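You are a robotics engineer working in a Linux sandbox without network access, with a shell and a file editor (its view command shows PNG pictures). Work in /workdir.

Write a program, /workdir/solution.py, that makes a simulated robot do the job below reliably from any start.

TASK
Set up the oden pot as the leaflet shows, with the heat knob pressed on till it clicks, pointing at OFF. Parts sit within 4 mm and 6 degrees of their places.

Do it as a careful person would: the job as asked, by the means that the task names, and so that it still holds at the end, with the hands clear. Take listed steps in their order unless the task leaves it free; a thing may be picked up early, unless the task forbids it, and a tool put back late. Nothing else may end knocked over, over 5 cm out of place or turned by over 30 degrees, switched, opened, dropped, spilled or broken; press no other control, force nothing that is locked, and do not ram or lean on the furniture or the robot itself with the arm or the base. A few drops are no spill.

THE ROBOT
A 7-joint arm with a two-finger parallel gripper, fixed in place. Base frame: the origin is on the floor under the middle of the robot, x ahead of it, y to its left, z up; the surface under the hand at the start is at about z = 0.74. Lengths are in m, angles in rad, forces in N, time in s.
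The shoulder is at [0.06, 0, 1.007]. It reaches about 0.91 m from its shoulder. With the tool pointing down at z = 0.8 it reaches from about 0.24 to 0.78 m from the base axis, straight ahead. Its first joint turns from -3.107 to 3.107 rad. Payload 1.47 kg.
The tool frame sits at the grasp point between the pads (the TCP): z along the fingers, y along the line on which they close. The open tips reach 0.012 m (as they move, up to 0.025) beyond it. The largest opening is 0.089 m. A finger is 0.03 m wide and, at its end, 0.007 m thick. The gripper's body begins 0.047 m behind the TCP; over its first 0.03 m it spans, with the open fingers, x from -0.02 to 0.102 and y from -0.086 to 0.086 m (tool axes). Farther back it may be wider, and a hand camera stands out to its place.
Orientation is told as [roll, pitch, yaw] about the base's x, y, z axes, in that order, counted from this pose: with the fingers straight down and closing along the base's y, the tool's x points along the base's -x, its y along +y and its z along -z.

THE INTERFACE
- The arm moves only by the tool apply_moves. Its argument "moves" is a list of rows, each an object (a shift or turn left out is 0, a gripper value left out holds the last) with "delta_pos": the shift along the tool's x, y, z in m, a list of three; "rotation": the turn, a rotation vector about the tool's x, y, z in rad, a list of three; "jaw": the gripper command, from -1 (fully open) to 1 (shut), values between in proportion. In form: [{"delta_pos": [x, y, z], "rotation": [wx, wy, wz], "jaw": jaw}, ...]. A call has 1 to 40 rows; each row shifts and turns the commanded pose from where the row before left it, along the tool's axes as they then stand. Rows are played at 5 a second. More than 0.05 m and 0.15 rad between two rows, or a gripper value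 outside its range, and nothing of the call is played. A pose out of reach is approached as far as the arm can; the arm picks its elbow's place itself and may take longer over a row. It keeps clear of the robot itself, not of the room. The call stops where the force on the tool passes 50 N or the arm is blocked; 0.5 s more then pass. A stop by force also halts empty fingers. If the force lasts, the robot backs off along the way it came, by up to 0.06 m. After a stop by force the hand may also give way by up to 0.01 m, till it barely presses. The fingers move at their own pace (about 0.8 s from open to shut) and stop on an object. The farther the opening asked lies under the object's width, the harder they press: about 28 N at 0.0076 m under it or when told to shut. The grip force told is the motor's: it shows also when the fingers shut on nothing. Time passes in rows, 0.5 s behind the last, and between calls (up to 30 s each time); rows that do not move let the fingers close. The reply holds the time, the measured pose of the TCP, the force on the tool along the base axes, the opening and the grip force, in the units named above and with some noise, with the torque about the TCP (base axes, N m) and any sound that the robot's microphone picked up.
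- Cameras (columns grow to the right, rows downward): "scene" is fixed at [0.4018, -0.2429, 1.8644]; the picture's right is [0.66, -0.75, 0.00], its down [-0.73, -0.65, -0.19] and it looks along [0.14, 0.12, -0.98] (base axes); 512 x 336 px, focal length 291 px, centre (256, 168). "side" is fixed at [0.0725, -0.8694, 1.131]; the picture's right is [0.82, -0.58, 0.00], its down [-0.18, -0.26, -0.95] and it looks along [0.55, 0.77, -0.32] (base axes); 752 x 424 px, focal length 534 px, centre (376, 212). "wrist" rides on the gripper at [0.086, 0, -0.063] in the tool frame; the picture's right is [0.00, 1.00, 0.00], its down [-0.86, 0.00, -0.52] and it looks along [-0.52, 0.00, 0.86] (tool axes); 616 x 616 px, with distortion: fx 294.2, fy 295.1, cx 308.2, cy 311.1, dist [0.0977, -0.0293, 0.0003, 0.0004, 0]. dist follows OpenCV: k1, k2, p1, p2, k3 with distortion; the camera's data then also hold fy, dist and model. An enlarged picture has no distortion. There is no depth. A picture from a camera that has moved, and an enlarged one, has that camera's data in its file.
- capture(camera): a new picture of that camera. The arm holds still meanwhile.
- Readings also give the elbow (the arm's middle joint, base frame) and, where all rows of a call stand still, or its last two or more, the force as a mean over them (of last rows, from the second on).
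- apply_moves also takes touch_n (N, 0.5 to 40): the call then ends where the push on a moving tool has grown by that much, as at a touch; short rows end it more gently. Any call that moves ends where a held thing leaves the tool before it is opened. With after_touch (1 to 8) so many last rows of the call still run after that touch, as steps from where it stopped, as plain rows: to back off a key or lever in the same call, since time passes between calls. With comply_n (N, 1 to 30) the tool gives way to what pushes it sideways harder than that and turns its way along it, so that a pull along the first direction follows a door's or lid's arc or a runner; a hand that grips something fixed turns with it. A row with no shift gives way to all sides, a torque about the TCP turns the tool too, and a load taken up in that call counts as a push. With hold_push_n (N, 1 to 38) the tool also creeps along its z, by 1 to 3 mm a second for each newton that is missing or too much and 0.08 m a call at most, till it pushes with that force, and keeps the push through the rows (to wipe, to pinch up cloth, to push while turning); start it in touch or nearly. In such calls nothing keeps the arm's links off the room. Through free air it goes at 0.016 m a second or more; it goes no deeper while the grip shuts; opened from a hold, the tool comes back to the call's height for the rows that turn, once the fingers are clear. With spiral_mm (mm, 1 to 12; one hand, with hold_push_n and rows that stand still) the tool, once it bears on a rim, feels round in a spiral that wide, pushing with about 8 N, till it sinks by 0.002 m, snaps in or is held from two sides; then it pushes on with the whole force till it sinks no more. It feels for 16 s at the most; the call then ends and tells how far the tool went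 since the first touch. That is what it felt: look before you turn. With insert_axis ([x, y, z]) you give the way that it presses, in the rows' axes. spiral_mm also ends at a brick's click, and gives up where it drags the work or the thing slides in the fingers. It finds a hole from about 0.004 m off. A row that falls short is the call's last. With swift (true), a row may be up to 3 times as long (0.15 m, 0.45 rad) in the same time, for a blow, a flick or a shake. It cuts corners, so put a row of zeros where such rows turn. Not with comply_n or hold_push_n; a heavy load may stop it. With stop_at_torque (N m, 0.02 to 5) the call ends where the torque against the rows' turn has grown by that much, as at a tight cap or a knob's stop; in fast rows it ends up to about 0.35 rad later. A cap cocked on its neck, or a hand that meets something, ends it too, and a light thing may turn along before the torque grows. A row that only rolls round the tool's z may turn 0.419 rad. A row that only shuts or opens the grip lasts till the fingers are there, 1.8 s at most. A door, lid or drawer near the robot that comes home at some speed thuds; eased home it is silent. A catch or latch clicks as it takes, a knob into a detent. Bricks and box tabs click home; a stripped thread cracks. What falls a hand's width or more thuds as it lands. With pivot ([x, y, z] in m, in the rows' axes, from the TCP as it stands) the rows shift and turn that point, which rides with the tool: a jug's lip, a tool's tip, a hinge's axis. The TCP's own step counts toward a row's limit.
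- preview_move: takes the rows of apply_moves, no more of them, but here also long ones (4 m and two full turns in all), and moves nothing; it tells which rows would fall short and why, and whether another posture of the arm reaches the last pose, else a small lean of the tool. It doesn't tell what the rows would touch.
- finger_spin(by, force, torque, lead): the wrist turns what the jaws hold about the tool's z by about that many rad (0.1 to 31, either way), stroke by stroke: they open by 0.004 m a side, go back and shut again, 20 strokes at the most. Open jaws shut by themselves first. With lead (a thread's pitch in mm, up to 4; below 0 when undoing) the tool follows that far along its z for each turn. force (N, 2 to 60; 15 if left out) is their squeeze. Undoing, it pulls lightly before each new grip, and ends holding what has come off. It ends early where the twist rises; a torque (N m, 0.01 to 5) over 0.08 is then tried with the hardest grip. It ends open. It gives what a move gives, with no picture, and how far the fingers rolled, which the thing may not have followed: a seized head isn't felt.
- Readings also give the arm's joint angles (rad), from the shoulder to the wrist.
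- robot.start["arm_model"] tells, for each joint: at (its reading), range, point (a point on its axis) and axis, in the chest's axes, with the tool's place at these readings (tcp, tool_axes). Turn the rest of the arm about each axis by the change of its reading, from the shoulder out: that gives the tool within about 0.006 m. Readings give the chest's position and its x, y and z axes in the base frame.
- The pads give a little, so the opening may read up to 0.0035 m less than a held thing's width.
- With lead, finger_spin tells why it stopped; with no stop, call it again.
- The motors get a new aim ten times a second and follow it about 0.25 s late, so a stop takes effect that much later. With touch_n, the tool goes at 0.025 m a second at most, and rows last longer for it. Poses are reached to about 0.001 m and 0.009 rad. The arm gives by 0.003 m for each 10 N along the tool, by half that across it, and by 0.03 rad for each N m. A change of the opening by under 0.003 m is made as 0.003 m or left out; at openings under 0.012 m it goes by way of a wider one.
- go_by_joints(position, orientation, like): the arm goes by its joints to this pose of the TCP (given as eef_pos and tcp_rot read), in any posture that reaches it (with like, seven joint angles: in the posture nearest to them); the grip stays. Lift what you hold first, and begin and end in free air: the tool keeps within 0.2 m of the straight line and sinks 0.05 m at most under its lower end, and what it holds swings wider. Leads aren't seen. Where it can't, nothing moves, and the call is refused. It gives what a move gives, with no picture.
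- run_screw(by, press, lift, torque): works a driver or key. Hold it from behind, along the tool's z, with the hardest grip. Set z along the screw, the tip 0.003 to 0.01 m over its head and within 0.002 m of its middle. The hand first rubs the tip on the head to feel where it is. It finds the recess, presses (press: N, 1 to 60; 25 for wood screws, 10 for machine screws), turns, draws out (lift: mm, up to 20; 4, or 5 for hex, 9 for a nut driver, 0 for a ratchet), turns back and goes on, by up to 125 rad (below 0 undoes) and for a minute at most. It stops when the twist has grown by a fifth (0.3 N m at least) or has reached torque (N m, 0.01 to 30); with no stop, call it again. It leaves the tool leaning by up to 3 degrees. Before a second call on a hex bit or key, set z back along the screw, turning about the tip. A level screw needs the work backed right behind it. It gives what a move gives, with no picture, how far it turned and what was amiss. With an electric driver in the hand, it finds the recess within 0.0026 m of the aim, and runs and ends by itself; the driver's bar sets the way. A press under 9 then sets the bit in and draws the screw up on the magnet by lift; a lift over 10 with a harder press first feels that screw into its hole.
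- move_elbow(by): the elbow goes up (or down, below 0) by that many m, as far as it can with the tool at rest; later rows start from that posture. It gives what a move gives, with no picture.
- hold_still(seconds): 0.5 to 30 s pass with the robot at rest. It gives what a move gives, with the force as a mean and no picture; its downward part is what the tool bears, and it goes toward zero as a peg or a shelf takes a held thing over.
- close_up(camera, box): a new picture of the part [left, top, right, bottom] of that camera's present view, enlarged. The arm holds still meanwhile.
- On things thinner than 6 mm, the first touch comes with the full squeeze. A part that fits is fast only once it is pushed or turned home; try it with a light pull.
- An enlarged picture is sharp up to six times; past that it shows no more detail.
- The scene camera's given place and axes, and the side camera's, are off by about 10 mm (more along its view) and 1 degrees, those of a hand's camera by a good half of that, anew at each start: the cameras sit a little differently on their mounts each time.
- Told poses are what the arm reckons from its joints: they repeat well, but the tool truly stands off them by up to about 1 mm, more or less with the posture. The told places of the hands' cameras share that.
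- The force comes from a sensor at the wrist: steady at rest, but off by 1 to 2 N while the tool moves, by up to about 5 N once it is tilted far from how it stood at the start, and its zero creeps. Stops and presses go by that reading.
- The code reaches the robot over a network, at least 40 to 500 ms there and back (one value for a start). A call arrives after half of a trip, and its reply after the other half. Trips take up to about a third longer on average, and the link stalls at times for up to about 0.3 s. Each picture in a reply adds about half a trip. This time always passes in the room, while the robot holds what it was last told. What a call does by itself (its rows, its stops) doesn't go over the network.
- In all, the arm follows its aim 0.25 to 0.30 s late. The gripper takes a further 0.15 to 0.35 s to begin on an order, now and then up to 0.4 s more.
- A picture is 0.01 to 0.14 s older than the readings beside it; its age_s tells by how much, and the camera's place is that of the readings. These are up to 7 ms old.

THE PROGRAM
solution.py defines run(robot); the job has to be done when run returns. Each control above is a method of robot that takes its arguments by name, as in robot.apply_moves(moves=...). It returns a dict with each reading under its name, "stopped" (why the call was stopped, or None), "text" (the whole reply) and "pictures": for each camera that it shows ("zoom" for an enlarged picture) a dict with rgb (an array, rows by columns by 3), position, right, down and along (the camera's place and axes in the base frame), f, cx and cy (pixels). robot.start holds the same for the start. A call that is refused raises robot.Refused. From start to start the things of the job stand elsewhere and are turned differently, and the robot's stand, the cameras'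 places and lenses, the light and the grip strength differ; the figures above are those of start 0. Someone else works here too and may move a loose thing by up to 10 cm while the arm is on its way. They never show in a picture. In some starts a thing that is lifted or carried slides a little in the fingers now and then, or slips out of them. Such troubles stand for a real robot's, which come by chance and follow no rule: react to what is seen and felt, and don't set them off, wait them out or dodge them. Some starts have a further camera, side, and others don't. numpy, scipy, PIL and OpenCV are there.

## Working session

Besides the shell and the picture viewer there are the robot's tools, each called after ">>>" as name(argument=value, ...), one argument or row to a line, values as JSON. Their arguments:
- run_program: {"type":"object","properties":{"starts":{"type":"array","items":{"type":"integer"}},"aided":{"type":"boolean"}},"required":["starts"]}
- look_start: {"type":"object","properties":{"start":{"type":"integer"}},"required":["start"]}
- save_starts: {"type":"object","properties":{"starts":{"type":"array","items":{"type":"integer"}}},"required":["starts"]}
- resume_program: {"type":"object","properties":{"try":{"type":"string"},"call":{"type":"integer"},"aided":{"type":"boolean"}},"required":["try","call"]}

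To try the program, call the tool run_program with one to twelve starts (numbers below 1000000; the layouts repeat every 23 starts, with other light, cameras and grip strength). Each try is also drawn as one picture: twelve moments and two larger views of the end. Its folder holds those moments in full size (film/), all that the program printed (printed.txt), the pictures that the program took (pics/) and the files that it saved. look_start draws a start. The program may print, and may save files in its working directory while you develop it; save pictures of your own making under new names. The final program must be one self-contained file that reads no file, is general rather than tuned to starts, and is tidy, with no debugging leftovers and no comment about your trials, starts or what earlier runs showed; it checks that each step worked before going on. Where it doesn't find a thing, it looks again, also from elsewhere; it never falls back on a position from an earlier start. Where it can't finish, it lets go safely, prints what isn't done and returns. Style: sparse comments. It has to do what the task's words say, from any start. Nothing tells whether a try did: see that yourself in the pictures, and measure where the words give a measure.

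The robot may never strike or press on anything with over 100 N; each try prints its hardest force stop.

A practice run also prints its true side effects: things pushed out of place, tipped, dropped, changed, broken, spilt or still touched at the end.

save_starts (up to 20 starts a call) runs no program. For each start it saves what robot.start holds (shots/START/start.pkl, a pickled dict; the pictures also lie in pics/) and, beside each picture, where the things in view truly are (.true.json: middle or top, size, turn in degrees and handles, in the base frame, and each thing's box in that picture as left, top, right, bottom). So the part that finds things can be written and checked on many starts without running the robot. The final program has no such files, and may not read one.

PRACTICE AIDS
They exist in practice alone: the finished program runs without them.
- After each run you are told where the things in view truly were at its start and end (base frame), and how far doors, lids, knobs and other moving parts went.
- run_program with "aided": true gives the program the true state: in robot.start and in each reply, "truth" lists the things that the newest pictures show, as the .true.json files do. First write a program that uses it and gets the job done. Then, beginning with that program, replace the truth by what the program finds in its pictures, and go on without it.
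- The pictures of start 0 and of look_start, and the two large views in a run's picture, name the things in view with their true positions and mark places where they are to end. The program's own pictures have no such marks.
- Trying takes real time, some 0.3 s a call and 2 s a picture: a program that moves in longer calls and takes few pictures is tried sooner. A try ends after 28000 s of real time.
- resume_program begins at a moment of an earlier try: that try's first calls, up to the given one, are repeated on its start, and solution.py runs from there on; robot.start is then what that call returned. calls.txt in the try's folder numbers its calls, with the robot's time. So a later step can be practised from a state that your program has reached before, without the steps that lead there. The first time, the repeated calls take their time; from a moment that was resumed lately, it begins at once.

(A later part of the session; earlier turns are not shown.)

```bash
cd /workdir/dev; cat src/e_plan.py src/f_find.py
```

```text
# ---------------------------------------------------------------- planning

class Relief:
    """The height of everything on the table, swollen by a margin."""
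    CELL, ORIGIN, SHAPE = 0.002, np.array([-0.3, -1.0]), (1000, 750)

    def __init__(self, things, margin, floor=TABLE):
        self.heights = np.full(self.SHAPE, floor, np.float32)
        for pose, solid in [(thing.pose, solid) for thing in things for solid in thing.kind.solids]:
            corners, mask = apply(pose, solid.corners), np.zeros(self.SHAPE, np.uint8)
            cv2.fillConvexPoly(mask, cv2.convexHull(np.round((corners[:, :2] - self.ORIGIN) / self.CELL).astype(np.int32)), 1)
            left, top, width, height = cv2.boundingRect(mask)
            window = np.s_[top:top + height, left:left + width]
            y, x = np.mgrid[window] * self.CELL + self.ORIGIN[::-1, None, None]
            roof = np.full(x.shape, corners[:, 2].max())
            for a, b, c, d in solid.planes @ inverse(pose):
                if c > 0.3:
                    roof = np.minimum(roof, -(a * x + b * y + d) / c)
            self.heights[window] = np.maximum(self.heights[window], roof * mask[window])
        size = 2 * int(round(margin / self.CELL)) + 1
        self.heights = cv2.dilate(self.heights, cv2.getStructuringElement(cv2.MORPH_ELLIPSE, (size, size)))

    def under(self, points):
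        cells = np.clip(np.round((points[..., :2] - self.ORIGIN) / self.CELL).astype(int), 0, np.array(self.SHAPE[::-1]) - 1)
        return self.heights[cells[..., 1], cells[..., 0]]

    def gap(self, points):
        """The least height of the points over what lies under them."""
        return (points[..., 2] - self.under(points)).min(-1)


Grasp = namedtuple('Grasp', 'cost grip tool hold')  # hold: the thing's pose in the tool's frame
Push = namedtuple('Push', 'shift first last drag')
SHUT = Grip(0, 0, None, 0, 0, 0)
SHUT_HAND = np.vstack([PALM] + [solid.skin(0.005) for solid in finger_solids(0)])


def grasp_in(grip, heading, tilt, roll):
    """The tool's pose in the frame of a grip; a tilt raises the camera's side."""
    flat, sign = about_z(heading), np.copysign(0.015, tilt)
    R = flat @ turn([roll, 0, 0]) @ turn([0, -tilt, 0]) @ DOWN
    depth = grip.width / 125 * np.sin(tilt) ** 2 - np.cos(tilt) ** 2
    corner = np.array([grip.x, grip.y, grip.floor]) * MM + flat @ [sign * depth, 0.012 * roll, 0]
    return frame(corner + R @ [sign, 0, -tip_reach(grip.width * MM)], R)


def grasps(thing, rough):
    """Ways to take a thing, the most natural first."""
    kind, pose, found = thing.kind, thing.pose, []
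    fallen, rolls = tilt_of(pose) > 0.2, [0.0]
    if kind in (LONG, SHORT) and tilt_of(pose) < 0.1:
        pose, rolls = upright(*pose[:3, 3], yaw_of(pose)), [0.0, 0.035, -0.035, 0.07, -0.07]
    for grip in kind.grips:
        base = pose @ kind.rolled(grip.side)
        pinch = grip.side % PI > 0
        if (grip.rough and not rough) or base[2, 2] < (0.93 if pinch else -0.5):
            continue
        tilts = np.arange(5) / 10 if not rough else [0.0] if pinch else np.arange(-16, 17) / 10 if fallen else np.arange(11) / 10
        if grip.across is not None:
            headings = grip.across + np.array([PI, -PI]) / 2
        elif tilt_of(base) > 0.2:
            headings = np.arctan2(base[2, 1], base[2, 0]) + np.add.outer([0, PI], np.arange(-3, 4) * 0.12).ravel()
        else:
            headings = to_polar(base @ frame(R=DOWN))[1] - yaw_of(base) + np.arange(24) * PI / 12
        skews = np.linspace(-grip.slack, grip.slack, 7) if grip.slack else [0.0]
        pivot = frame(np.array([grip.x, grip.y, 0]) * MM)
        for heading, tilt, roll, skew in product(headings, tilts, rolls, skews):
            tool = base @ pivot @ frame(R=about_z(skew)) @ inverse(pivot) @ grasp_in(grip, heading, tilt, roll)
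            hold = inverse(kind.rolled(grip.side) @ grasp_in(grip, heading, tilt, 0.0))
            x, y, z = apply(hold, kind.skin).T
            if tool[2, 2] > 0.05 or np.any((z < -0.043) & (x > -0.05) & (x < 0.11) & (abs(y) < 0.09)):
                continue
            swing = abs(to_polar(tool)[5])
            cost = abs(tilt) + np.arccos(-tool[2, 2].clip(-1, 1)) + 5 * abs(roll) + abs(skew) + abs(grip.x) / 60
            cost += abs(tool[2, 1]) * kind.round
            if swing < 2.7 and not any(np.allclose(hold, failed) for failed in thing.failed_holds):
                found.append(Grasp(cost + 0.03 * swing ** 3 + grip.rough, grip, tool, hold))
    return sorted(found, key=lambda grasp: grasp.cost)


def way_out(tool):
    """The direction in which open fingers leave what is between them."""
    slope = tool[2, 1]
    return UP if abs(slope) < 0.09 else unit(UP - slope * tool[:3, 1]) if abs(slope) < 0.5 else -tool[:3, 2]


class Planner:
    """Checks hand poses against the things round one thing."""

    def __init__(self, arm, others, margin):
        self.arm, self.fingers, self.patience = arm, {}, 6000
        self.tight, self.roomy = Relief(others, margin), Relief(others, 0.01)

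    def strain(self, tool, grip):
        """What it costs to have the hand at a pose, opening and closing; None where it cannot be there."""
        if grip not in self.fingers:
            self.fingers[grip] = np.vstack([solid.skin(0.005) for width in (grip.width, grip.opening)
                                            for solid in finger_solids(width * MM)])
        way = way_out(tool)
        path = [tool] if way is UP else [shifted(tool, *(way * back)) for back in (0, 0.017, 0.034, 0.05)]
        for T in path:
            if T[2, 2] > 0.05 or self.roomy.gap(apply(T, PALM)) < 0.005 or self.tight.gap(apply(T, self.fingers[grip])) < 0.001:
                return None
        self.patience -= 1
        joints = self.arm.solve(tool) if self.patience > 0 else None
        if joints is None or self.arm.solve(shifted(path[-1], z=0.015)) is None:
            return None
        if self.roomy.gap(self.arm.link_points(joints)) < 0.005:
            return None
        return 0.03 * abs(joints[6]) ** 3 + 4 * max(joints[3] - 2.7, 0) + 0.3 * (self.roomy.gap(apply(tool, self.fingers[grip])) < 0.001)

    def transfer(self, thing, places, rough=False, limit=np.inf):
        """The best grasp and the place among those given that it can bring the thing to; limit bounds the taking's cost."""
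        best = (np.inf, None, None)
        for grasp in grasps(thing, rough):
            if grasp.cost >= min(best[0], limit):
                break
            pick = self.strain(grasp.tool, grasp.grip)
            if pick is None or grasp.cost + pick >= limit:
                continue
            for place in places(grasp):
                put = self.strain(place @ inverse(grasp.hold), grasp.grip)
                if put is not None and grasp.cost + pick + put < best[0]:
                    best = (grasp.cost + pick + put, grasp, place)
        return best[1:]

    def pushes(self, thing):
        """Ways to slide a thing along without meeting another."""
        skin = apply(inverse(thing.kind.middle), thing.kind.skin)
        points = apply(thing.pose @ thing.kind.middle, skin * np.maximum(1 - 0.005 / skin.max(0), 0))
        outline = Relief([thing], 0.006, floor=0)
        axis = thing.pose[:3, 2 if thing.kind.round else 0]
        least, found = min(self.tight.gap(points), 0) - 0.002, []
        plate = thing.kind in (LONG, SHORT) and abs(thing.pose[2, 1]) > 0.8
        for angle, length in product(np.arctan2(axis[1], axis[0]) + np.arange(8) * PI / 4, (0.02, 0.04, 0.07, 0.11)):
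            way, aside = about_z(angle).T[:2]
            if self.tight.gap(points + along(0 * way, length * way, 0.004)[:, None]).min() > least:
                flats, middle, shift = [about_z(angle + twist) for twist in np.arange(4) * PI / 2], points.mean(0), length * way
                drags = (self.drag(middle + ahead * axis * np.sign(axis @ way), shift, turn(lean * aside) @ flat @ DOWN)
                         for lean, ahead, flat in product((0, 0.3, 0.6), (0, 0.03, 0.055), flats) if plate)
                shoves = (self.shove(thing, outline, middle + offset * aside, shift, flat) for offset, flat in product((0, 0.01, -0.01), flats))
                found += islice((push for push in chain(drags, shoves) if push and not repeats(push, thing.past_pushes)), 1)
        return found

    def drag(self, spot, shift, R):
        """The fingertips bear on a plate and draw it along."""
        first = frame(spot - R[:, 2] * tip_reach(0), R)
        first = shifted(first, z=spot[2] + 0.0015 - apply(first, SHUT_HAND)[:, 2].min())
        if all(self.strain(shifted(first, *step), SHUT) is not None for step in along(0 * shift, shift, 0.02)):
            return Push(shift, first, shifted(first, *shift), True)
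        return None

    def shove(self, thing, outline, spot, shift, flat):
        """The fingertips push from behind, as low as they can, along a line through a spot."""
        way = unit(shift)
        for lean in np.arange(0, 1.1, 0.2):
            R = from_polar(to_polar(frame(spot, flat @ DOWN)) - [0, 0, 0, 0, lean, 0])[:3, :3]
            first = frame(spot - R[:, 2] * tip_reach(0), R)
            first = shifted(first, z=TABLE - apply(first, SHUT_HAND)[:, 2].min())
            while outline.gap(apply(first, SHUT_HAND)) < 0:
                first = shifted(first, *(-0.003 * way))
            steps = along(0 * way, shift + 0.016 * way, 0.004)
            first = shifted(first, z=0.0012 - self.tight.gap(apply(first, SHUT_HAND) + steps[:, None]).min())
            for step in steps[:5]:
                if thing.meets(apply(first, SHUT_HAND) + step):
                    last = shifted(first, *(step + shift))
                    if all(self.strain(T, SHUT) is not None for T in (first, last)):
                        return Push(shift, first, last, False)
                    break
        return None


def repeats(push, past):
    return sum(unit(push.shift) @ unit(old.shift) > 0.9 and np.linalg.norm((push.first - old.first)[:3, 3]) < 0.015 for old in past) > 1


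def variants(kind, pose):
    """The poses that count as the same for a thing of this kind."""
    return [pose @ frame(R=about_z(a)) for a in np.arange(0, 2 * PI - 0.01, kind.period or PI / 6)]


# ---------------------------------------------------------------- searching

def shades(view):
    """Warmth, greenness and brightness of each pixel."""
    red, green, blue = np.log(view.image ** 2 + 4).transpose(2, 0, 1)
    return np.dstack([red - blue, green - (red + blue) / 2, (red + green + blue) / 3])


def table_shade(views):
    """The table is the bluest thing in sight."""
    pixels = np.vstack([shades(view)[:400:4, ::4].reshape(-1, 3) for view in views])
    return np.median(pixels[pixels[:, 0] < np.percentile(pixels[:, 0], 15) + 0.07], axis=0)


class Clues:
    """The colours and edges in a picture that the known things do not explain."""
    COARSE = 4

    def __init__(self, view, table):
        self.view = view
        shade = shades(view)
        bare = abs(shade[..., 0] - table[0]) < 0.07
        shade -= np.float32([*table[:2], np.median(shade[..., 2][bare]) if bare.mean() > 0.02 else table[2]])
        outside = ((np.maximum(np.float32(low) - shade, shade - np.float32(high)) / np.float32([0.1, 0.03, 0.25])).max(2)
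                   for low, high in COLOURS.values())
        self.all_colours = np.dstack([(100 - 200 * distance.clip(0, 1)).astype(np.int8) for distance in outside])
        dx, dy = [cv2.Sobel(view.image, cv2.CV_32F, *order) * 12.5 for order in ((1, 0), (0, 1))]
        self.all_edges = cv2.Canny(dx.astype(np.int16), dy.astype(np.int16), 16, 32, L2gradient=True) > 0
        self.course = (np.arctan2(2 * (dx * dy).sum(2), (dx * dx - dy * dy).sum(2)) / 2 + PI / 2) * BINS / PI

    def besides(self, others):
        """Sets aside what these things and the hand hide or explain."""
        view, step = self.view, self.COARSE
        columns, rows = np.meshgrid(*[np.arange(step / 2, size + step / 2, step) for size in view.size])
        rays = (np.c_[columns.ravel(), rows.ravel(), np.ones(rows.size)] @ np.linalg.inv(view.lens).T).astype(np.float32)
        self.colours, edges = self.all_colours.copy(), self.all_edges.astype(np.uint8)
        self.depth = np.where(rows > 0.92 * view.size[1], 0, np.inf)
        for thing in [None] + list(others):
            pose, solids = (thing.pose, thing.kind.solids) if thing else (view.tool, finger_solids(view.width))
            camera = (inverse(pose) @ view.camera()).astype(np.float32)
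            depth = np.min([solid.distances(camera[:3, 3], rays @ camera[:3, :3].T) for solid in solids], axis=0)
            depth = cv2.erode(depth.reshape(rows.shape), np.ones((1, 1) if thing else (5, 5)))
            self.depth = np.minimum(self.depth, depth)
            if thing and np.isfinite(depth).any():
                covered = np.isfinite(depth).repeat(step, 0).repeat(step, 1)[:view.size[1], :view.size[0]]
                for tint in set(thing.kind.tints):
                    self.colours[covered, tint] = np.minimum(self.colours[covered, tint], 0)
                shown = view.shown(thing.kind, pose, [other for other in others if other is not thing])
                ends = view.project(apply(pose, shown[:, None, :3] + np.array([[-0.003], [0.003]]) * shown[:, None, 3:6]))
                cv2.polylines(edges, list(ends.round().astype(np.int32)), False, 0, 3)
        near = [(edges > 0) & (abs(wrap(self.course - k - 0.5, BINS)) < 1.0) for k in range(BINS)]
        self.gaps = np.dstack([cv2.convertScaleAbs(cv2.distanceTransform((~mask).astype(np.uint8), cv2.DIST_L2, 3), alpha=3)
                               for mask in near])
        return self

    def locate(self, rows, poses):
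        """Pixel, depth and visibility of model points, for many poses at once."""
        matrices = (self.view.matrix() @ poses).astype(np.float32)
        x, y, depth = (matrices[:, :, :3] @ rows[:, :3].T.astype(np.float32) + matrices[:, :, 3:]).transpose(1, 0, 2)
        depth = np.maximum(depth, 0.01)
        x, y, (width, height) = x / depth, y / depth, self.view.size
        column, row = (x + 0.5).clip(0, width - 1).astype(int), (y + 0.5).clip(0, height - 1).astype(int)
        eyes = np.einsum('nji,nj->ni', poses[:, :3, :3], self.view.camera()[:3, 3] - poses[:, :3, 3])
        seen = (x > 2) & (x < width - 3) & (y > 2) & (y < height - 3) & facing(rows, eyes)
        return matrices, x, y, column, row, depth, seen & (depth < self.depth[row // self.COARSE, column // self.COARSE] + 0.004)

    def bare(self, spots):
        """Which of these points show the table."""
        *_, column, row, _, seen = self.locate(np.c_[spots, np.tile(dots([(0, 0)], 0)[0, 3:], (len(spots), 1))], np.eye(4)[None])
        return (seen & (self.colours[row, column, 0] > 50))[0]

    def colour_score(self, kind, poses):
        if not len(kind.paint):
            return np.zeros(len(poses))
        *_, column, row, _, seen = self.locate(kind.paint, poses)
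        votes = self.colours[row, column, kind.tints] * seen / 100
        means = np.array([votes[:, group].sum(1) / (0.7 * seen[:, group].sum(1) + 0.3 * group.sum())
                          for tint in set(kind.tints) for group in [kind.tints == tint]])
        return (means.mean(0) + means.min(0)) / 2

    def edge_score(self, kind, poses, slack, count):
        sketch = kind.sketch[:count]
        matrices, x, y, column, row, depth, seen = self.locate(sketch, poses)
        dx, dy, dz = (matrices[:, :, :3] @ sketch[:, 3:6].T.astype(np.float32)).transpose(1, 0, 2)
        course = np.floor(np.arctan2(dy - y * dz, dx - x * dz) * (BINS / PI)).astype(int) % BINS
        hits = np.exp(-(self.gaps[row, column, course] / (3.6 + 3 * slack * self.view.lens[0, 0] / depth)) ** 2)
        return ((hits - 0.35) * seen).sum(1) / (0.65 * (0.7 * seen.sum(1) + 0.15 * len(sketch)))


def score(kind, poses, clues, slack, count=200):
    """How well poses agree with the pictures, by colour and by so many edge points."""
    return np.concatenate([sum(0.5 * clue.colour_score(kind, part) + clue.edge_score(kind, part, slack, count) for clue in clues)
                           for part in np.array_split(poses, len(poses) * count // 200000 + 1)])


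def uprights(kind, spots, yaws=None):
    """Poses on the spots, turned every way."""
    if yaws is None:
        yaws = np.arange(0, kind.period or 0.01, min(0.3, 0.016 / kind.radius))
    poses = np.tile([upright(0, 0, 0, yaw) for yaw in yaws], (len(spots), 1, 1))
    poses[:, :3, 3] = np.repeat(spots, len(yaws), axis=0)
    return poses


def tumbled(kind, spots, yaw, relief):
    """Poses in which a thing may have come to rest over the spots."""
    def sometimes(share, spread):
        return RANDOM.normal(0, spread, count) * (RANDOM.random(count) < share)

    count, poses = len(spots), np.tile(np.eye(4, dtype=np.float32), (len(spots), 1, 1))
    roll = RANDOM.integers(0, kind.sides + 1, count) * PI / 2 + sometimes(0.5, 0.5 if kind.sides else 0.25)
    yaws = yaw + RANDOM.integers(0, 2, count) * PI + sometimes(0.8, 0.1) + sometimes(0.6, PI)
    spin = RANDOM.uniform(0, 2 * PI, count) if kind.round else RANDOM.integers(0, 1 + (kind is BASKET), count) * PI / 2
    turns = Rotation.from_euler('xyz', np.c_[roll, sometimes(0.3, 0.25), yaws]) * Rotation.from_rotvec(np.outer(spin, UP))
    poses[:, :3, :3] = turns.as_matrix()
    poses[:, :2, 3] = spots - poses[:, :2, 2] * kind.height / 2
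    feelers = np.c_[kind.skin, np.ones(len(kind.skin))][RANDOM.permutation(len(kind.skin))[:100]].astype(np.float32)
    for part in np.array_split(poses, count // 3000 + 1):
        part[:, 2, 3] = -relief.gap(feelers @ part[:, :3].transpose(0, 2, 1))
    return poses


def leaders(kind, poses, scores, count):
    """The best poses that differ from each other."""
    order = np.argsort(-scores)[:40 * count]
    marks = np.einsum('nij,mj->nmi', poses[order, :3], [[kind.radius / 2, 0, 0, 1], [0, 0, kind.height, 1]]).reshape(-1, 6)
    free, kept = np.ones(len(order), bool), []
    while free.any() and len(kept) < count:
        kept.append(free.argmax())
        free &= np.linalg.norm(marks - marks[kept[-1]], axis=1) > 0.012
    return poses[order[kept]]


def search(kind, poses, clues, pivot, loose, step, count):
    """Sifts rough poses and shakes the best ones into place. loose marks how they may move about the pivot."""
    if len(poses) > 20000:
        poses = poses[np.argsort(-score(kind, poses, clues, 1.5 * step, 40))[:20000]]
    poses = leaders(kind, poses, score(kind, poses, clues, step), count)
    sizes = np.abs(apply(inverse(pivot), kind.skin)).max(0)
    sway = loose * np.r_[1, 1, 1, 1 / np.maximum(sizes[[[1, 2], [0, 2], [0, 1]]].max(1), 0.025)]
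    for slack in np.geomspace(step, 0.001, 8 if loose.sum() < 6 else 16):
        shakes = RANDOM.normal(size=(len(poses), 60, 6)) * RANDOM.uniform(0.2, 1, (len(poses), 60, 1)) * slack * sway
        shakes[:, 0] = 0
        tries = (poses @ pivot)[:, None] @ nudges(shakes) @ inverse(pivot)
        scores = score(kind, tries.reshape(-1, 4, 4), clues, slack).reshape(-1, 60)
        poses = tries[np.arange(len(poses)), scores.argmax(1)]
    return [straight(pose) for pose in leaders(kind, poses, scores.max(1), 4)]


def nudges(steps):
    moves = np.tile(np.eye(4), steps.shape[:-1] + (1, 1))
    moves[..., :3, :3] = Rotation.from_rotvec(steps[..., 3:].reshape(-1, 3)).as_matrix().reshape(moves[..., :3, :3].shape)
    moves[..., :3, 3] = steps[..., :3]
    return moves


def rested(kind, pose, relief):
    """The pose laid level on what is under it; None if it leans, or if nothing is known to bear it."""
    up = pose[2, :3]
    ways = np.array([UP, -UP, unit(up * [1, 1, 0])] if kind.round else [*np.eye(3), *-np.eye(3)])
    way = ways[np.argmax(ways @ up)]
    if way @ up < np.cos(0.13):
        return None
    twist = unit(np.cross(way, up)) * np.arccos(min(way @ up, 1))
    pose = pose @ kind.middle @ frame(R=turn(twist)) @ inverse(kind.middle)
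    points = apply(pose, np.vstack([solid.skin(0.004) for solid in kind.solids]))
    foot = points[:, 2].min()
    heights = relief.under(points[points[:, 2] < foot + 0.001])
    heights = heights[abs(heights - foot) < 0.006]
    return shifted(pose, z=float(heights.max()) - foot) if len(heights) else None


class Match(namedtuple('Match', 'score quality pose')):
    """score sums up the views' colours and edges; quality is the share of the edges that fit exactly."""

    def merit(self):
        return min(self.score, 4 * self.quality) + 2 * self.quality


NOTHING = Match(0, 0, None)
LEVEL = np.array([0.02, 0.02, 1e-5, 1e-5, 1e-5, 0.3])
SLOTTED = np.array([0.02, 0.001, 0.0005, 0.07, 0.002, 0.01])
FREE = np.array([0.02, 0.02, 0.02, 0.3, 0.3, 0.3])


def match(kind, poses, views, others, table, spreads=LEVEL, step=0.008, count=24):
    """The best pose for a thing in the views, beginning from rough ones."""
    def fitted(pose, axes=None, freedom=spreads):
        pose, quality = fit(kind, pose, views, others, (pose @ pivot if axes is None else axes, freedom))
        return Match(score(kind, pose[None], clues, 0.0007)[0], quality, pose)

    clues, loose = [view.clues(table).besides(others) for view in views], spreads > np.repeat([0.001, 0.015], 3)
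    pivot = kind.middle if loose.all() else np.eye(4)
    best = max(map(fitted, search(kind, poses, clues, pivot, loose, step, count)), key=Match.merit)
    if best.quality < 0.8:
        near = [best.pose @ frame(sign * 0.003 * way) for way in np.eye(3)[loose[:3]] for sign in (1, -1)]
        best = max([best, *map(fitted, near)], key=Match.merit)
    if loose.all():
        if kind.sides == 2:
            best = max(best, fitted(best.pose @ kind.rolled(PI)), key=Match.merit)
        level = rested(kind, best.pose, Relief(others, 0))
        if level is not None:
            level = fitted(level, frame((level @ pivot)[:3, 3]), LEVEL)
            best = level if level.quality > best.quality - 0.06 else best
    return best


def scatter(kind, pose, reach, step=0.006):
    """Poses on a level grid round a pose, turned every way."""
    offsets = np.arange(-reach, reach + 1e-6, step)
    spots = pose[:3, 3] + [[x, y, 0] for x in offsets for y in offsets]
    return uprights(kind, spots, None if kind.period else [0.0]) @ frame(R=about_z(yaw_of(pose)))


def finger_offset(view):
    """How far the two fingers seem to lie to one side of the tool's middle."""
    half, tip, offsets = view.width / MM / 2 + 7.3, tip_reach(view.width) / MM, []
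    for y in (half, -half):
        edges = stroke((15, y, tip - 14), (15, y, tip - 6), UP, UP, 1)
        sight = Sight(view, edges[:, :3], *view.trace(edges, view.tool, 0.004))
        offsets.append(np.median(-misses(sight, view.tool)[0] / sight.planes[:, 0]))
    return np.mean(offsets)


def fit_mount(pose, wide, enlarged, table):
    """Corrects the camera's mount until all views agree about the heater. Gives the heater's match."""
    sights, spreads = [], np.r_[[0.007] * 3, [0.012] * 3]
    for view in wide:
        found = match(HEATER, scatter(HEATER, pose, 0.024, 0.012), [view], [], table, FREE * [1, 1, 1, 0.04, 0.04, 1], count=6)
        if found.quality > 0.5:
            sights += sights_of(HEATER, found.pose, [view], [], 0.001)
    if len(sights) < 3:
        return Match(0, 0, pose)
    for span in (0.1, 0.03, 0.01, 0.003):
        pose = adjust(pose, sights, pose, (pose, LEVEL), span, spreads)
    pose, quality = fit(HEATER, pose, enlarged, [], (pose, LEVEL), spans=(0.003, 0.002, 0.001, 0.001), mount_freedom=spreads)
    # This swings the line of sight onto the fingers, about a point as far off as the heater was.
    wide[0].mount += np.clip(np.median([finger_offset(view) for view in wide]), -0.0015, 0.0015) * np.array([-1.6, 0, 0, 0, 5.3, 0])
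    return Match(len(sights), quality, pose)
```

```bash
cd /workdir/dev; sed -n 1,420p src/g_job.py
```

```text
# ---------------------------------------------------------------- the scene

SEARCH_ORDER = (HEATER, LEAFLET, PAN, PIERCED, PLAIN, STAND, LONG, SHORT, BASKET, WARMER, MUSTARD, KNOB)
THREE_SIDES = ((-1.5, 0.5, 0.0), (0.0, 0.2, 0.7), (1.5, 0.5, 0.0))  # heading, slant and lean


class Scene:
    """Knows where the things are, and moves the hand among them to look."""

    def __init__(self, robot):
        self.robot, self.arm, self.mount = robot, Arm(robot), np.zeros(6)
        self.heater, self.leaflet, self.stand = Thing(HEATER), Thing(LEAFLET), Thing(STAND)
        self.parts = [Thing(kind) for kind in (KNOB, PAN, LONG, SHORT, SHORT, BASKET, PIERCED, PLAIN, WARMER, MUSTARD)]
        self.knob, self.pan, *self.dividers, self.basket, self.pierced, self.plain, self.warmer, self.mustard = self.parts
        self.things = [self.heater, self.leaflet, self.stand] + self.parts
        self.held, self.grasp, self.fallen, self.fences = None, None, False, []
        self.shade, self.outline, self.spots = None, None, None

    def around(self, *left_out):
        return [thing for thing in self.things if thing.pose is not None and thing not in left_out]

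    def relief(self, margin):
        """The heights to keep clear of; while a thing is missing, it may stand anywhere."""
        missing = [thing.kind.height for thing in self.parts if thing.pose is None]
        return Relief(self.around(self.held) + self.fences, margin, TABLE + max(missing, default=0))

    # ---- moving

    def hand_points(self):
        points = [PALM] + [solid.skin(0.012) for solid in finger_solids(self.arm.width)]
        return np.vstack(points + ([apply(self.grasp.hold, self.held.kind.skin)] if self.held else []))

    def expect(self, stopped):
        """Makes sure that a move ran through, and that the hand still holds what it held."""
        if self.held:
            self.held.pose = self.arm.pose @ self.grasp.hold
            if self.arm.width < 0.4 * self.grasp.grip.width * MM or 'left the tool' in (self.arm.reply['stopped'] or ''):
                back = (self.grasp.tool - self.arm.pose)[:2, 3]
                self.held.pose = shifted(self.held.pose, *(unit(back) * min(np.linalg.norm(back), 0.05)))
                self.held.lose()
                self.held, self.fallen = None, True
                raise Trouble('it slipped out of the fingers')
        if stopped:
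            raise Trouble(stopped)

    def travel(self, goal):
        """Goes to a pose, with a second try if a joint comes to its end on the way."""
        if abs(self.arm.joints[2]) > (1.3 if self.held else 0.9):
            self.unwind()
        if self.cross(goal):
            self.unwind()
            self.expect(self.cross(goal))

    def unwind(self):
        """Brings the elbow back up, with the hand high over the table."""
        high = from_polar([0.5, to_polar(self.arm.aim)[1] / 2, TABLE + 0.42, 0, 0, 0])
        self.cross(high)
        note('unwind %s' % self.arm.joints, self.heater, None)
        if self.arm.pose[2, 3] < TABLE + 0.25 or not self.arm.jump(high):
            raise Trouble('the arm could not unwind')
        self.expect(None)

    def cross(self, goal):
        """Rises, crosses over everything near the robot, and comes down on the goal. Tells if it fell short."""
        arm, relief, points = self.arm, self.relief(0.025), self.hand_points()
        start, end = to_polar(arm.aim), to_polar(goal)
        height, clearance = min(start[2], end[2]), 0.03 if self.held else 0.018
        for _ in range(6):
            first, last = [state if state[2] >= height else to_polar(arm.within_reach(from_polar(np.r_[state[:2], height, state[3:]])))
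                           for state in (start, end)]
            middle = [first, last]
            if abs(first[1] - last[1]) > 0.25 or abs(first[5] - last[5]) > 0.6:
                middle[1:1] = [np.r_[0.6, state[1:3], state[3:5] / 2, state[5]] for state in (first, last) if state[0] > 0.63]
            gaps = [relief.gap(apply(T, points)) for T in [from_polar(first)] + spread(middle, 0.03)]
            for joints in [arm.solve(from_polar(state)) for state in middle]:
                gaps += [] if joints is None else [relief.gap(arm.link_points(joints))]
            if min(gaps) > clearance:
                break
            height += min(clearance + 0.003 - min(gaps), 0.1)
        stopped = arm.play(spread([start] + middle + [end], 0.032 if self.held else 0.046)) or arm.settle(goal)
        self.expect(None if stopped == FELL_SHORT else stopped)
        return stopped

    def viewpoint(self, point, distance, heading, slant=0.3, lean=0.0, side=0.0):
        """A free tool pose that has a point in view: slant is the line of sight's angle to the fingers."""
        relief, points = self.relief(0.025), self.hand_points()
        azimuth = to_polar(frame(point, DOWN))[1]
        options = product((0, 0.05, 0.1, 0.16, 0.24), (0, 0.1, -0.1, 0.2, -0.2, 0.3, 0.45, 0.6, 0.75, 0.9), (1, 0.5, 0), (0, 0.25))
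        options = sorted(options, key=lambda o: 8 * o[0] + abs(o[1] - lean) + abs(heading) * (1 - o[2]) + 2 * o[3])
        for more, outward, share, ahead in options:
            sight = unit(np.array([-np.tan(slant - ahead), np.tan(side), 1]))
            R = from_polar([0, azimuth, 0, 0, -outward, share * np.clip(heading, -2.3, 2.3)])[:3, :3]
            T = frame(point - R @ (CAMERA[:3, 3] + (distance + more) * sight), R)
            if 0.23 < to_polar(T)[0] < 0.7 + 0.08 * outward and relief.gap(apply(T, points)) > 0.025:
                joints = self.arm.solve(T)
                if joints is not None and 0.85 < joints[3] < 2.7 and joints[5] > 0.25:
                    return T
        raise Trouble('there is no place to look from')

    # ---- looking

    def capture(self):
        return View(self.robot.capture(camera='wrist')['pictures']['wrist'], self.mount, self.arm.pose, self.arm.width)

    def enlarge(self, view, thing):
        pixels = view.project(apply(thing.pose, thing.kind.skin))
        low, high = pixels.min(0).clip(0, view.size), pixels.max(0).clip(0, view.size)
        half = np.clip((high - low).max() / 2 + 15, 60, view.size.min() / 2)
        middle = ((low + high) / 2).clip(half, view.size - half)
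        reply = self.robot.close_up(camera='wrist', box=[int(v) for v in np.r_[middle - half, middle + half]])
        return View(reply['pictures']['zoom'], self.mount, view.tool, view.width)

    def look_at(self, thing, heading, slant=0.3, lean=0.0):
        """A wide and an enlarged view of a thing."""
        kind = thing.kind
        point = apply(thing.pose, [0, 0, kind.height * 0.8])
        self.travel(self.viewpoint(point, max(0.17, 2.1 * kind.radius), heading, slant, lean))
        view = self.capture()
        return [view, self.enlarge(view, thing)]

    def sweep(self, number):
        """Pictures of the whole table, from other places for each number."""
        views = []
        radius, height, lean, azimuths = ((0.5, 0.44, 0.45, (0.6, -0.1, -0.8)), (0.6, 0.38, 0.6, (-0.9, -0.45, 0.1, 0.5)),
                                          (0.4, 0.36, 0.3, (0.8, 0.25, -0.4, -1.0)))[number % 3]
        for azimuth in azimuths:
            T = from_polar([radius, azimuth, TABLE + height, 0, -lean, 0])
            if self.shade is not None or views or not self.arm.jump(T):
                self.travel(T)
            views.append(self.capture())
        return views

    def map_table(self, views):
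        """Finds the table's colour and outline."""
        self.shade = table_shade(views)
        x, y = np.meshgrid(np.arange(0.1, 1.2, 0.012), np.arange(-0.95, 0.95, 0.012))
        spots = np.c_[x.ravel(), y.ravel(), np.full(x.size, TABLE)]
        bare = np.any([view.clues(self.shade).besides([]).bare(spots) for view in views], axis=0)
        bare = cv2.morphologyEx(bare.reshape(x.shape).astype(np.uint8), cv2.MORPH_OPEN, np.ones((5, 5))).ravel() > 0
        if bare.sum() < 500:
            raise Trouble('the table is not in sight')
        self.outline = cv2.convexHull(spots[bare, :2].astype(np.float32))
        self.spots = np.array([spot for spot in spots if self.inset(spot) > 0 and np.hypot(*spot[:2]) < 1.05])
        corners = cv2.boxPoints(cv2.minAreaRect(self.outline))
        for a, b in zip(corners, np.roll(corners, -1, 0)):
            out = (a + b) / 2 - corners.mean(0)
            if abs(out[1]) > abs(out[0]):
                self.fences.append(Thing(FENCE, upright(*(a + b) / 2, TABLE, np.arctan2(out[1], out[0]))))

    def inset(self, spot):
        return cv2.pointPolygonTest(self.outline, (float(spot[0]), float(spot[1])), True)

    def find(self, kind, views, others, step=0.008):
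        """Seeks a thing that stands on the table, or a divider in the stand."""
        if kind in (LONG, SHORT):
            if self.stand.pose is None:
                return NOTHING
            steps = [[x, y * MM, 0.01, roll, 0, 0] for x in np.arange(-0.04, 0.041, 0.004) for _, y in SLOTS for roll in (-0.07, 0, 0.07)]
            return match(kind, self.stand.pose @ nudges(np.array(steps)), views, others, self.shade, SLOTTED, step=0.003)
        yaws = np.arange(-0.9, 0.9, 0.06) if kind is LEAFLET else None
        return match(kind, uprights(kind, self.spots, yaws), views, others, self.shade, step=step)

    def find_fallen(self, thing, views):
        """Seeks a thing in any pose, mostly near where it was last."""
        kind, others = thing.kind, self.around()
        near = (thing.last @ kind.middle)[:2, 3] + RANDOM.normal(size=(160000, 2)) * RANDOM.choice([0.03, 0.07, 0.14], (160000, 1))
        far = RANDOM.choice(self.spots, 60000)[:, :2] + RANDOM.uniform(-0.006, 0.006, (60000, 2))
        poses = tumbled(kind, np.vstack([near, far]), yaw_of(thing.last), Relief(others, 0.002))
        return match(kind, poses, views, others, self.shade, FREE, count=60)

    def find_rack(self, views):
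        """Seeks the stand with all three dividers in it."""
        found = self.find(RACK, views, self.around(self.stand))
        note('find rack', self.stand, found)
        if found.score > 1 and found.quality > 0.5:
            self.stand.pose, self.stand.sure = found.pose, True
            for part, (_, y) in zip(self.dividers, SLOTS):
                part.pose, part.sure = found.pose @ frame((0, y * MM, 0.01), turn([-0.07, 0, 0])), True

    def recognise(self, views):
        """Seeks all that is missing, the large things first."""
        for thing in sorted(self.things, key=lambda thing: SEARCH_ORDER.index(thing.kind)):
            if thing is self.stand and all(part.pose is None for part in self.dividers):
                self.find_rack(views)
            if thing.pose is None:
                found = self.find(thing.kind, views, self.around())
                note('find', thing, found)
                if thing in self.parts and thing.last is not None:
                    fallen = self.find_fallen(thing, views)
                    note('find fallen', thing, fallen)
                    if (fallen.score > 0.9 or fallen.quality > 0.72) and fallen.merit() > found.merit() + 0.3:
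                        found = fallen
                if found.score > 0.45 and found.quality > 0.3:
                    thing.pose, thing.sure = found.pose, found.score > 1.3

    def survey(self):
        views = self.sweep(0)
        self.map_table(views)
        for number in range(1, 5):
            found = self.find(HEATER, views[-4:], [], step=0.015)
            if found.score > 0:
                self.heater.pose = found.pose
                self.leaflet.pose = self.find(LEAFLET, views[-4:], [], step=0.015).pose
                if self.calibrate():
                    break
            views = self.sweep(number)
        else:
            raise Trouble('the heater was not found')
        self.leaflet.lose()
        for number in (1, 2, None):
            self.recognise(views)
            if number is None or len(self.around()) == len(self.things):
                break
            views = self.sweep(number)

    def calibrate(self):
        """Looks at the heater from all round, to learn how the camera sits on the hand."""
        wide, enlarged, middle = [], [], apply(self.heater.pose, [0, 0, 0.06])
        for heading, distance, slant, side in ((-2.0, 0.3, 0.3, 0), (-1.0, 0.4, 0.1, 0.45), (0, 0.25, 0.55, 0),
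                                               (0, 0.42, 0.3, -0.5), (1.0, 0.4, 0.0, 0), (2.0, 0.3, 0.3, 0)):
            self.travel(self.viewpoint(middle, distance, heading, slant, side=side))
            wide.append(self.capture())
            enlarged.append(self.enlarge(wide[-1], self.heater))
        found = fit_mount(self.heater.pose, wide, enlarged, self.shade)
        note('mount %s' % (self.mount / MM), self.heater, found)
        if found.quality < 0.7:
            self.mount[:] = 0
            return False
        self.heater.pose = found.pose
        return True

    def square_heading(self, thing):
        """The heading nearest to outward from which a thing's long side lies across the picture."""
        return wrap(yaw_of(thing.pose) + PI / 2 - to_polar(upright(*thing.pose[:3, 3]) @ frame(R=DOWN))[1], PI)

    def refit(self, thing, views):
        """Takes up a small shift of a standing thing; tells the share of its edges that were seen."""
        pose, quality = polish(thing.kind, thing.pose, views, self.around(thing), LEVEL * [0.1, 0.1, 1, 1, 1, 0.03])
        note('refit', thing, Match(0, quality, pose))
        if quality > 0.4:
            thing.pose = pose
        return quality

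    def move_pot(self, pose):
        """Takes a new pose for the heater, and the parts in it along."""
        change = pose @ inverse(self.heater.pose)
        for thing in [self.heater] + [part for part in self.parts if part.placed]:
            thing.pose = straight(change @ thing.pose)

    def follow_pot(self, views):
        """Measures the heater anew, and the part that guides the next ones; tells whether they were where they had been."""
        pose, guide = self.heater.pose, self.pierced if self.pierced.placed else self.pan
        pose, quality = fit(HEATER, pose, views, self.around(self.heater), (pose, LEVEL * [0.15, 0.15, 1, 1, 1, 0.05]))
        note('pot', self.heater, Match(0, quality, pose))
        if quality > 0.4:
            self.move_pot(pose)
        return max(quality, self.refit(guide, views) if guide.placed else 0) > 0.4

    def find_pot(self):
        """Looks for the heater where it is not as expected."""
        pot = [self.heater] + [part for part in self.parts if part.placed]
        for side in THREE_SIDES:
            views = self.look_at(self.heater, *side)
            if self.follow_pot(views):
                return
            found = match(joined(pot), scatter(HEATER, self.heater.pose, 0.108, 0.012), views[:1], self.around(*pot), self.shade, step=0.012)
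            note('find pot', self.heater, found)
            if found.quality > 0.55:
                return self.move_pot(found.pose)
        raise Trouble('the heater was not found again')

    def in_slot(self, thing, views):
        """The poses near its last one that a divider can have in its slot of the stand."""
        found = match(STAND, scatter(STAND, self.stand.pose, 0.006), views, self.around(self.stand), self.shade, step=0.004, count=6)
        note('stand', self.stand, found)
        stand = found.pose if found.quality > 0.45 else self.stand.pose
        x, y, _ = (inverse(self.stand.pose) @ thing.pose)[:3, 3]
        slot = min((slot * MM for _, slot in SLOTS), key=lambda slot: abs(slot - y))
        self.stand.pose = stand
        return stand @ nudges(np.array([[x + more * MM, slot + 0.007 * roll, 0.01, roll, 0, 0]
                                        for more in range(-14, 15, 2) for roll in np.linspace(-0.14, 0.14, 9)]))

    def measure(self, thing):
        """Finds the exact pose of a thing that is about where it was expected. Gives the views, if it is there."""
        kind, pose, others = thing.kind, thing.pose, self.around(thing)
        standing = tilt_of(pose) < 0.08 and abs(pose[2, 3] - TABLE) < 0.005
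        slotted = (kind in (LONG, SHORT) and tilt_of(pose) < 0.2 and abs(pose[2, 3] - TABLE - 0.01) < 0.003
                   and self.stand.pose is not None and np.linalg.norm((pose - self.stand.pose)[:2, 3]) < 0.07)
        if standing or slotted:
            heading = self.square_heading(thing) if kind in (LONG, SHORT, PAN) else 0
            views = self.look_at(thing, heading) + (self.look_at(thing, heading, 0.1, 0.6) if kind in (LONG, SHORT) else [])
            poses = scatter(kind, upright(*pose[:2, 3], TABLE, yaw_of(pose)), 0.012) if standing else self.in_slot(thing, views)
            found = match(kind, poses, views, others, self.shade, LEVEL if standing else SLOTTED, step=0.004, count=12)
            note('measure', thing, found)
            if found.quality > 0.45 and found.score + 2 * found.quality > 2.1:
                thing.pose, thing.sure = found.pose, True
                return views
        views = [view for side in THREE_SIDES for view in self.look_at(thing, *side)]
        shakes = nudges(RANDOM.normal(size=(600, 6)) * [0.005, 0.005, 0.005, 0.1, 0.05, 2 if kind is KNOB else 0.05])
        found = match(kind, pose @ kind.middle @ shakes @ inverse(kind.middle), views[1::2], others, self.shade, FREE, 0.004, 12)
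        note('measure free', thing, found)
        if found.quality > 0.4 and found.score + 2 * found.quality > 2.2:
            thing.pose, thing.sure = found.pose, True
            return views
        thing.lose()
        return None

    def seek(self, thing, number):
        """Looks for a missing thing: round where it was last, later all over the table."""
        self.arm.set_opening(0.089)
        if number > 1 and thing in self.dividers:
            # One divider may have been taken for another.
            for other in self.dividers:
                if not other.placed:
                    other.lose()
        if thing.last is None or number % 2:
            views = self.sweep(number)
        else:
            views, point = [], np.r_[(thing.last @ thing.kind.middle)[:2, 3], TABLE + 0.04]
            for heading, slant, lean in THREE_SIDES:
                self.travel(self.viewpoint(point, 0.32 + 0.04 * number, heading + 0.25 * number, 0.8 * slant, lean))
                views.append(self.capture())
        self.doubt(views)
        self.recognise(views)
        if not thing.sure and not all([self.measure(other) for other in self.doubtful(thing) if other.pose is not None]):
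            self.recognise(views)

    def in_sight(self, thing, views):
        near = [view for view in views if np.linalg.norm((view.told - thing.pose)[:3, 3]) < 0.55]
        return sum(len(view.shown(thing.kind, thing.pose, self.around(thing))) for view in near) > 0.3 * len(thing.kind.edges)

    def doubt(self, views):
        """Marks the loose things that the pictures do not show where they were."""
        for thing in self.around(self.heater, self.leaflet):
            kind, pose, others = thing.kind, thing.pose, self.around(thing)
            if not thing.placed and self.in_sight(thing, views):
                if fit(kind, pose, views, others, (pose, FREE / 8), spans=(0.004, 0.002, 0.001))[1] < 0.25:
                    note('doubted', thing, None)
                    thing.sure = False

    def doubtful(self, besides):
        return [thing for thing in [self.stand] + self.parts if not thing.sure and thing is not besides]

    def locate(self, thing, searches=5):
        """Measures a thing, and seeks it if need be. Gives the views, or None if it is not found."""
        for number in range(searches + 1):
            views = thing.pose is not None and self.measure(thing)
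            if views:
                return views
            if number < searches:
                self.seek(thing, number)
        return None

    def study(self, thing):
        """Measures a thing, and makes sure of the others. Gives the views."""
        for _ in range(2):
            views = self.locate(thing)
            if not views:
                raise Stuck(f'the {thing.kind.name} was not found')
            self.doubt(views[::2])
            for other in self.doubtful(thing):
                self.locate(other, 2)
            if thing.pose is not None:
                return views
        raise Trouble('it was lost from sight')


# ---------------------------------------------------------------- the job

PAD = frame((0, 0, 0.012))


class Job(Scene):
    """Takes the parts and sets them in their places."""

    # ---- places

    def place_of(self, thing):
        heater, kind = self.heater.pose, thing.kind
        if kind in (KNOB, PAN, MUSTARD):
            spot = {KNOB: (119, -45, 71), PAN: (-31, 0, 24), MUSTARD: (119, 42, 70)}[kind]
            return heater @ frame(np.array(spot) * MM)
        if kind is WARMER:
            hole, spot = apply(self.pierced.pose, [-16.3 * MM, 39.3 * MM, 0]), apply(heater, [-103.6 * MM, 39.3 * MM, 0])
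            return upright(*(hole[:2] + np.clip((spot - hole)[:2] / 2, -0.0007, 0.0007)), TABLE + 27.5 * MM)
        # The pan has some play. The dividers follow it fully, and the looser parts half way.
        share, middle = 1 if kind in (LONG, SHORT) else 0.5, self.place_of(self.pan)
        pan = middle @ upright(*share * (inverse(middle) @ self.pan.pose)[:2, 3], 0, share * yaw_of(self.misfit(self.pan)))
        if kind is SHORT:
            return pan @ upright((36.2 if thing is self.dividers[1] else -36.2) * MM, 0, 3.5 * MM, PI / 2)
        spot = {LONG: (0, 0, 3.5), BASKET: (72.3, -39.4, 3.5), PIERCED: (-55.7, 0, 65), PLAIN: (56.1, 0, 65)}[kind]
        return pan @ frame(np.array(spot) * MM)

    def nearest_place(self, thing, pose):
        """The thing's place, turned as near to a pose as it may be."""
        place, period = self.place_of(thing), thing.kind.period
        twist = yaw_of(pose) - yaw_of(place)
        return place @ frame(R=about_z(twist - (wrap(twist, period) if period else 0)))

    def misfit(self, thing):
        return inverse(self.nearest_place(thing, thing.pose)) @ thing.pose

    def in_place(self, thing, slack=0.0035):
        error = self.misfit(thing)
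        note('error %s %.1f' % (error[:3, 3] / MM, np.degrees(yaw_of(error))), thing, None)
        return (np.linalg.norm(error[:2, 3]) < slack and abs(error[2, 3]) < 0.003
                and tilt_of(error) < 0.08 and abs(yaw_of(error)) < (0.3 if thing is self.knob else 0.07))

    def inspect(self, newest=None):
        views = self.look_at(self.heater, self.square_heading(self.heater))
        if self.follow_pot(views):
            self.review(views[1:], newest)
        return views

    def sits(self, thing):
        """Looks at the pot and tells whether the thing is in its place."""
        kind, views = thing.kind, self.inspect(thing)
        place = self.nearest_place(thing, thing.pose)
```

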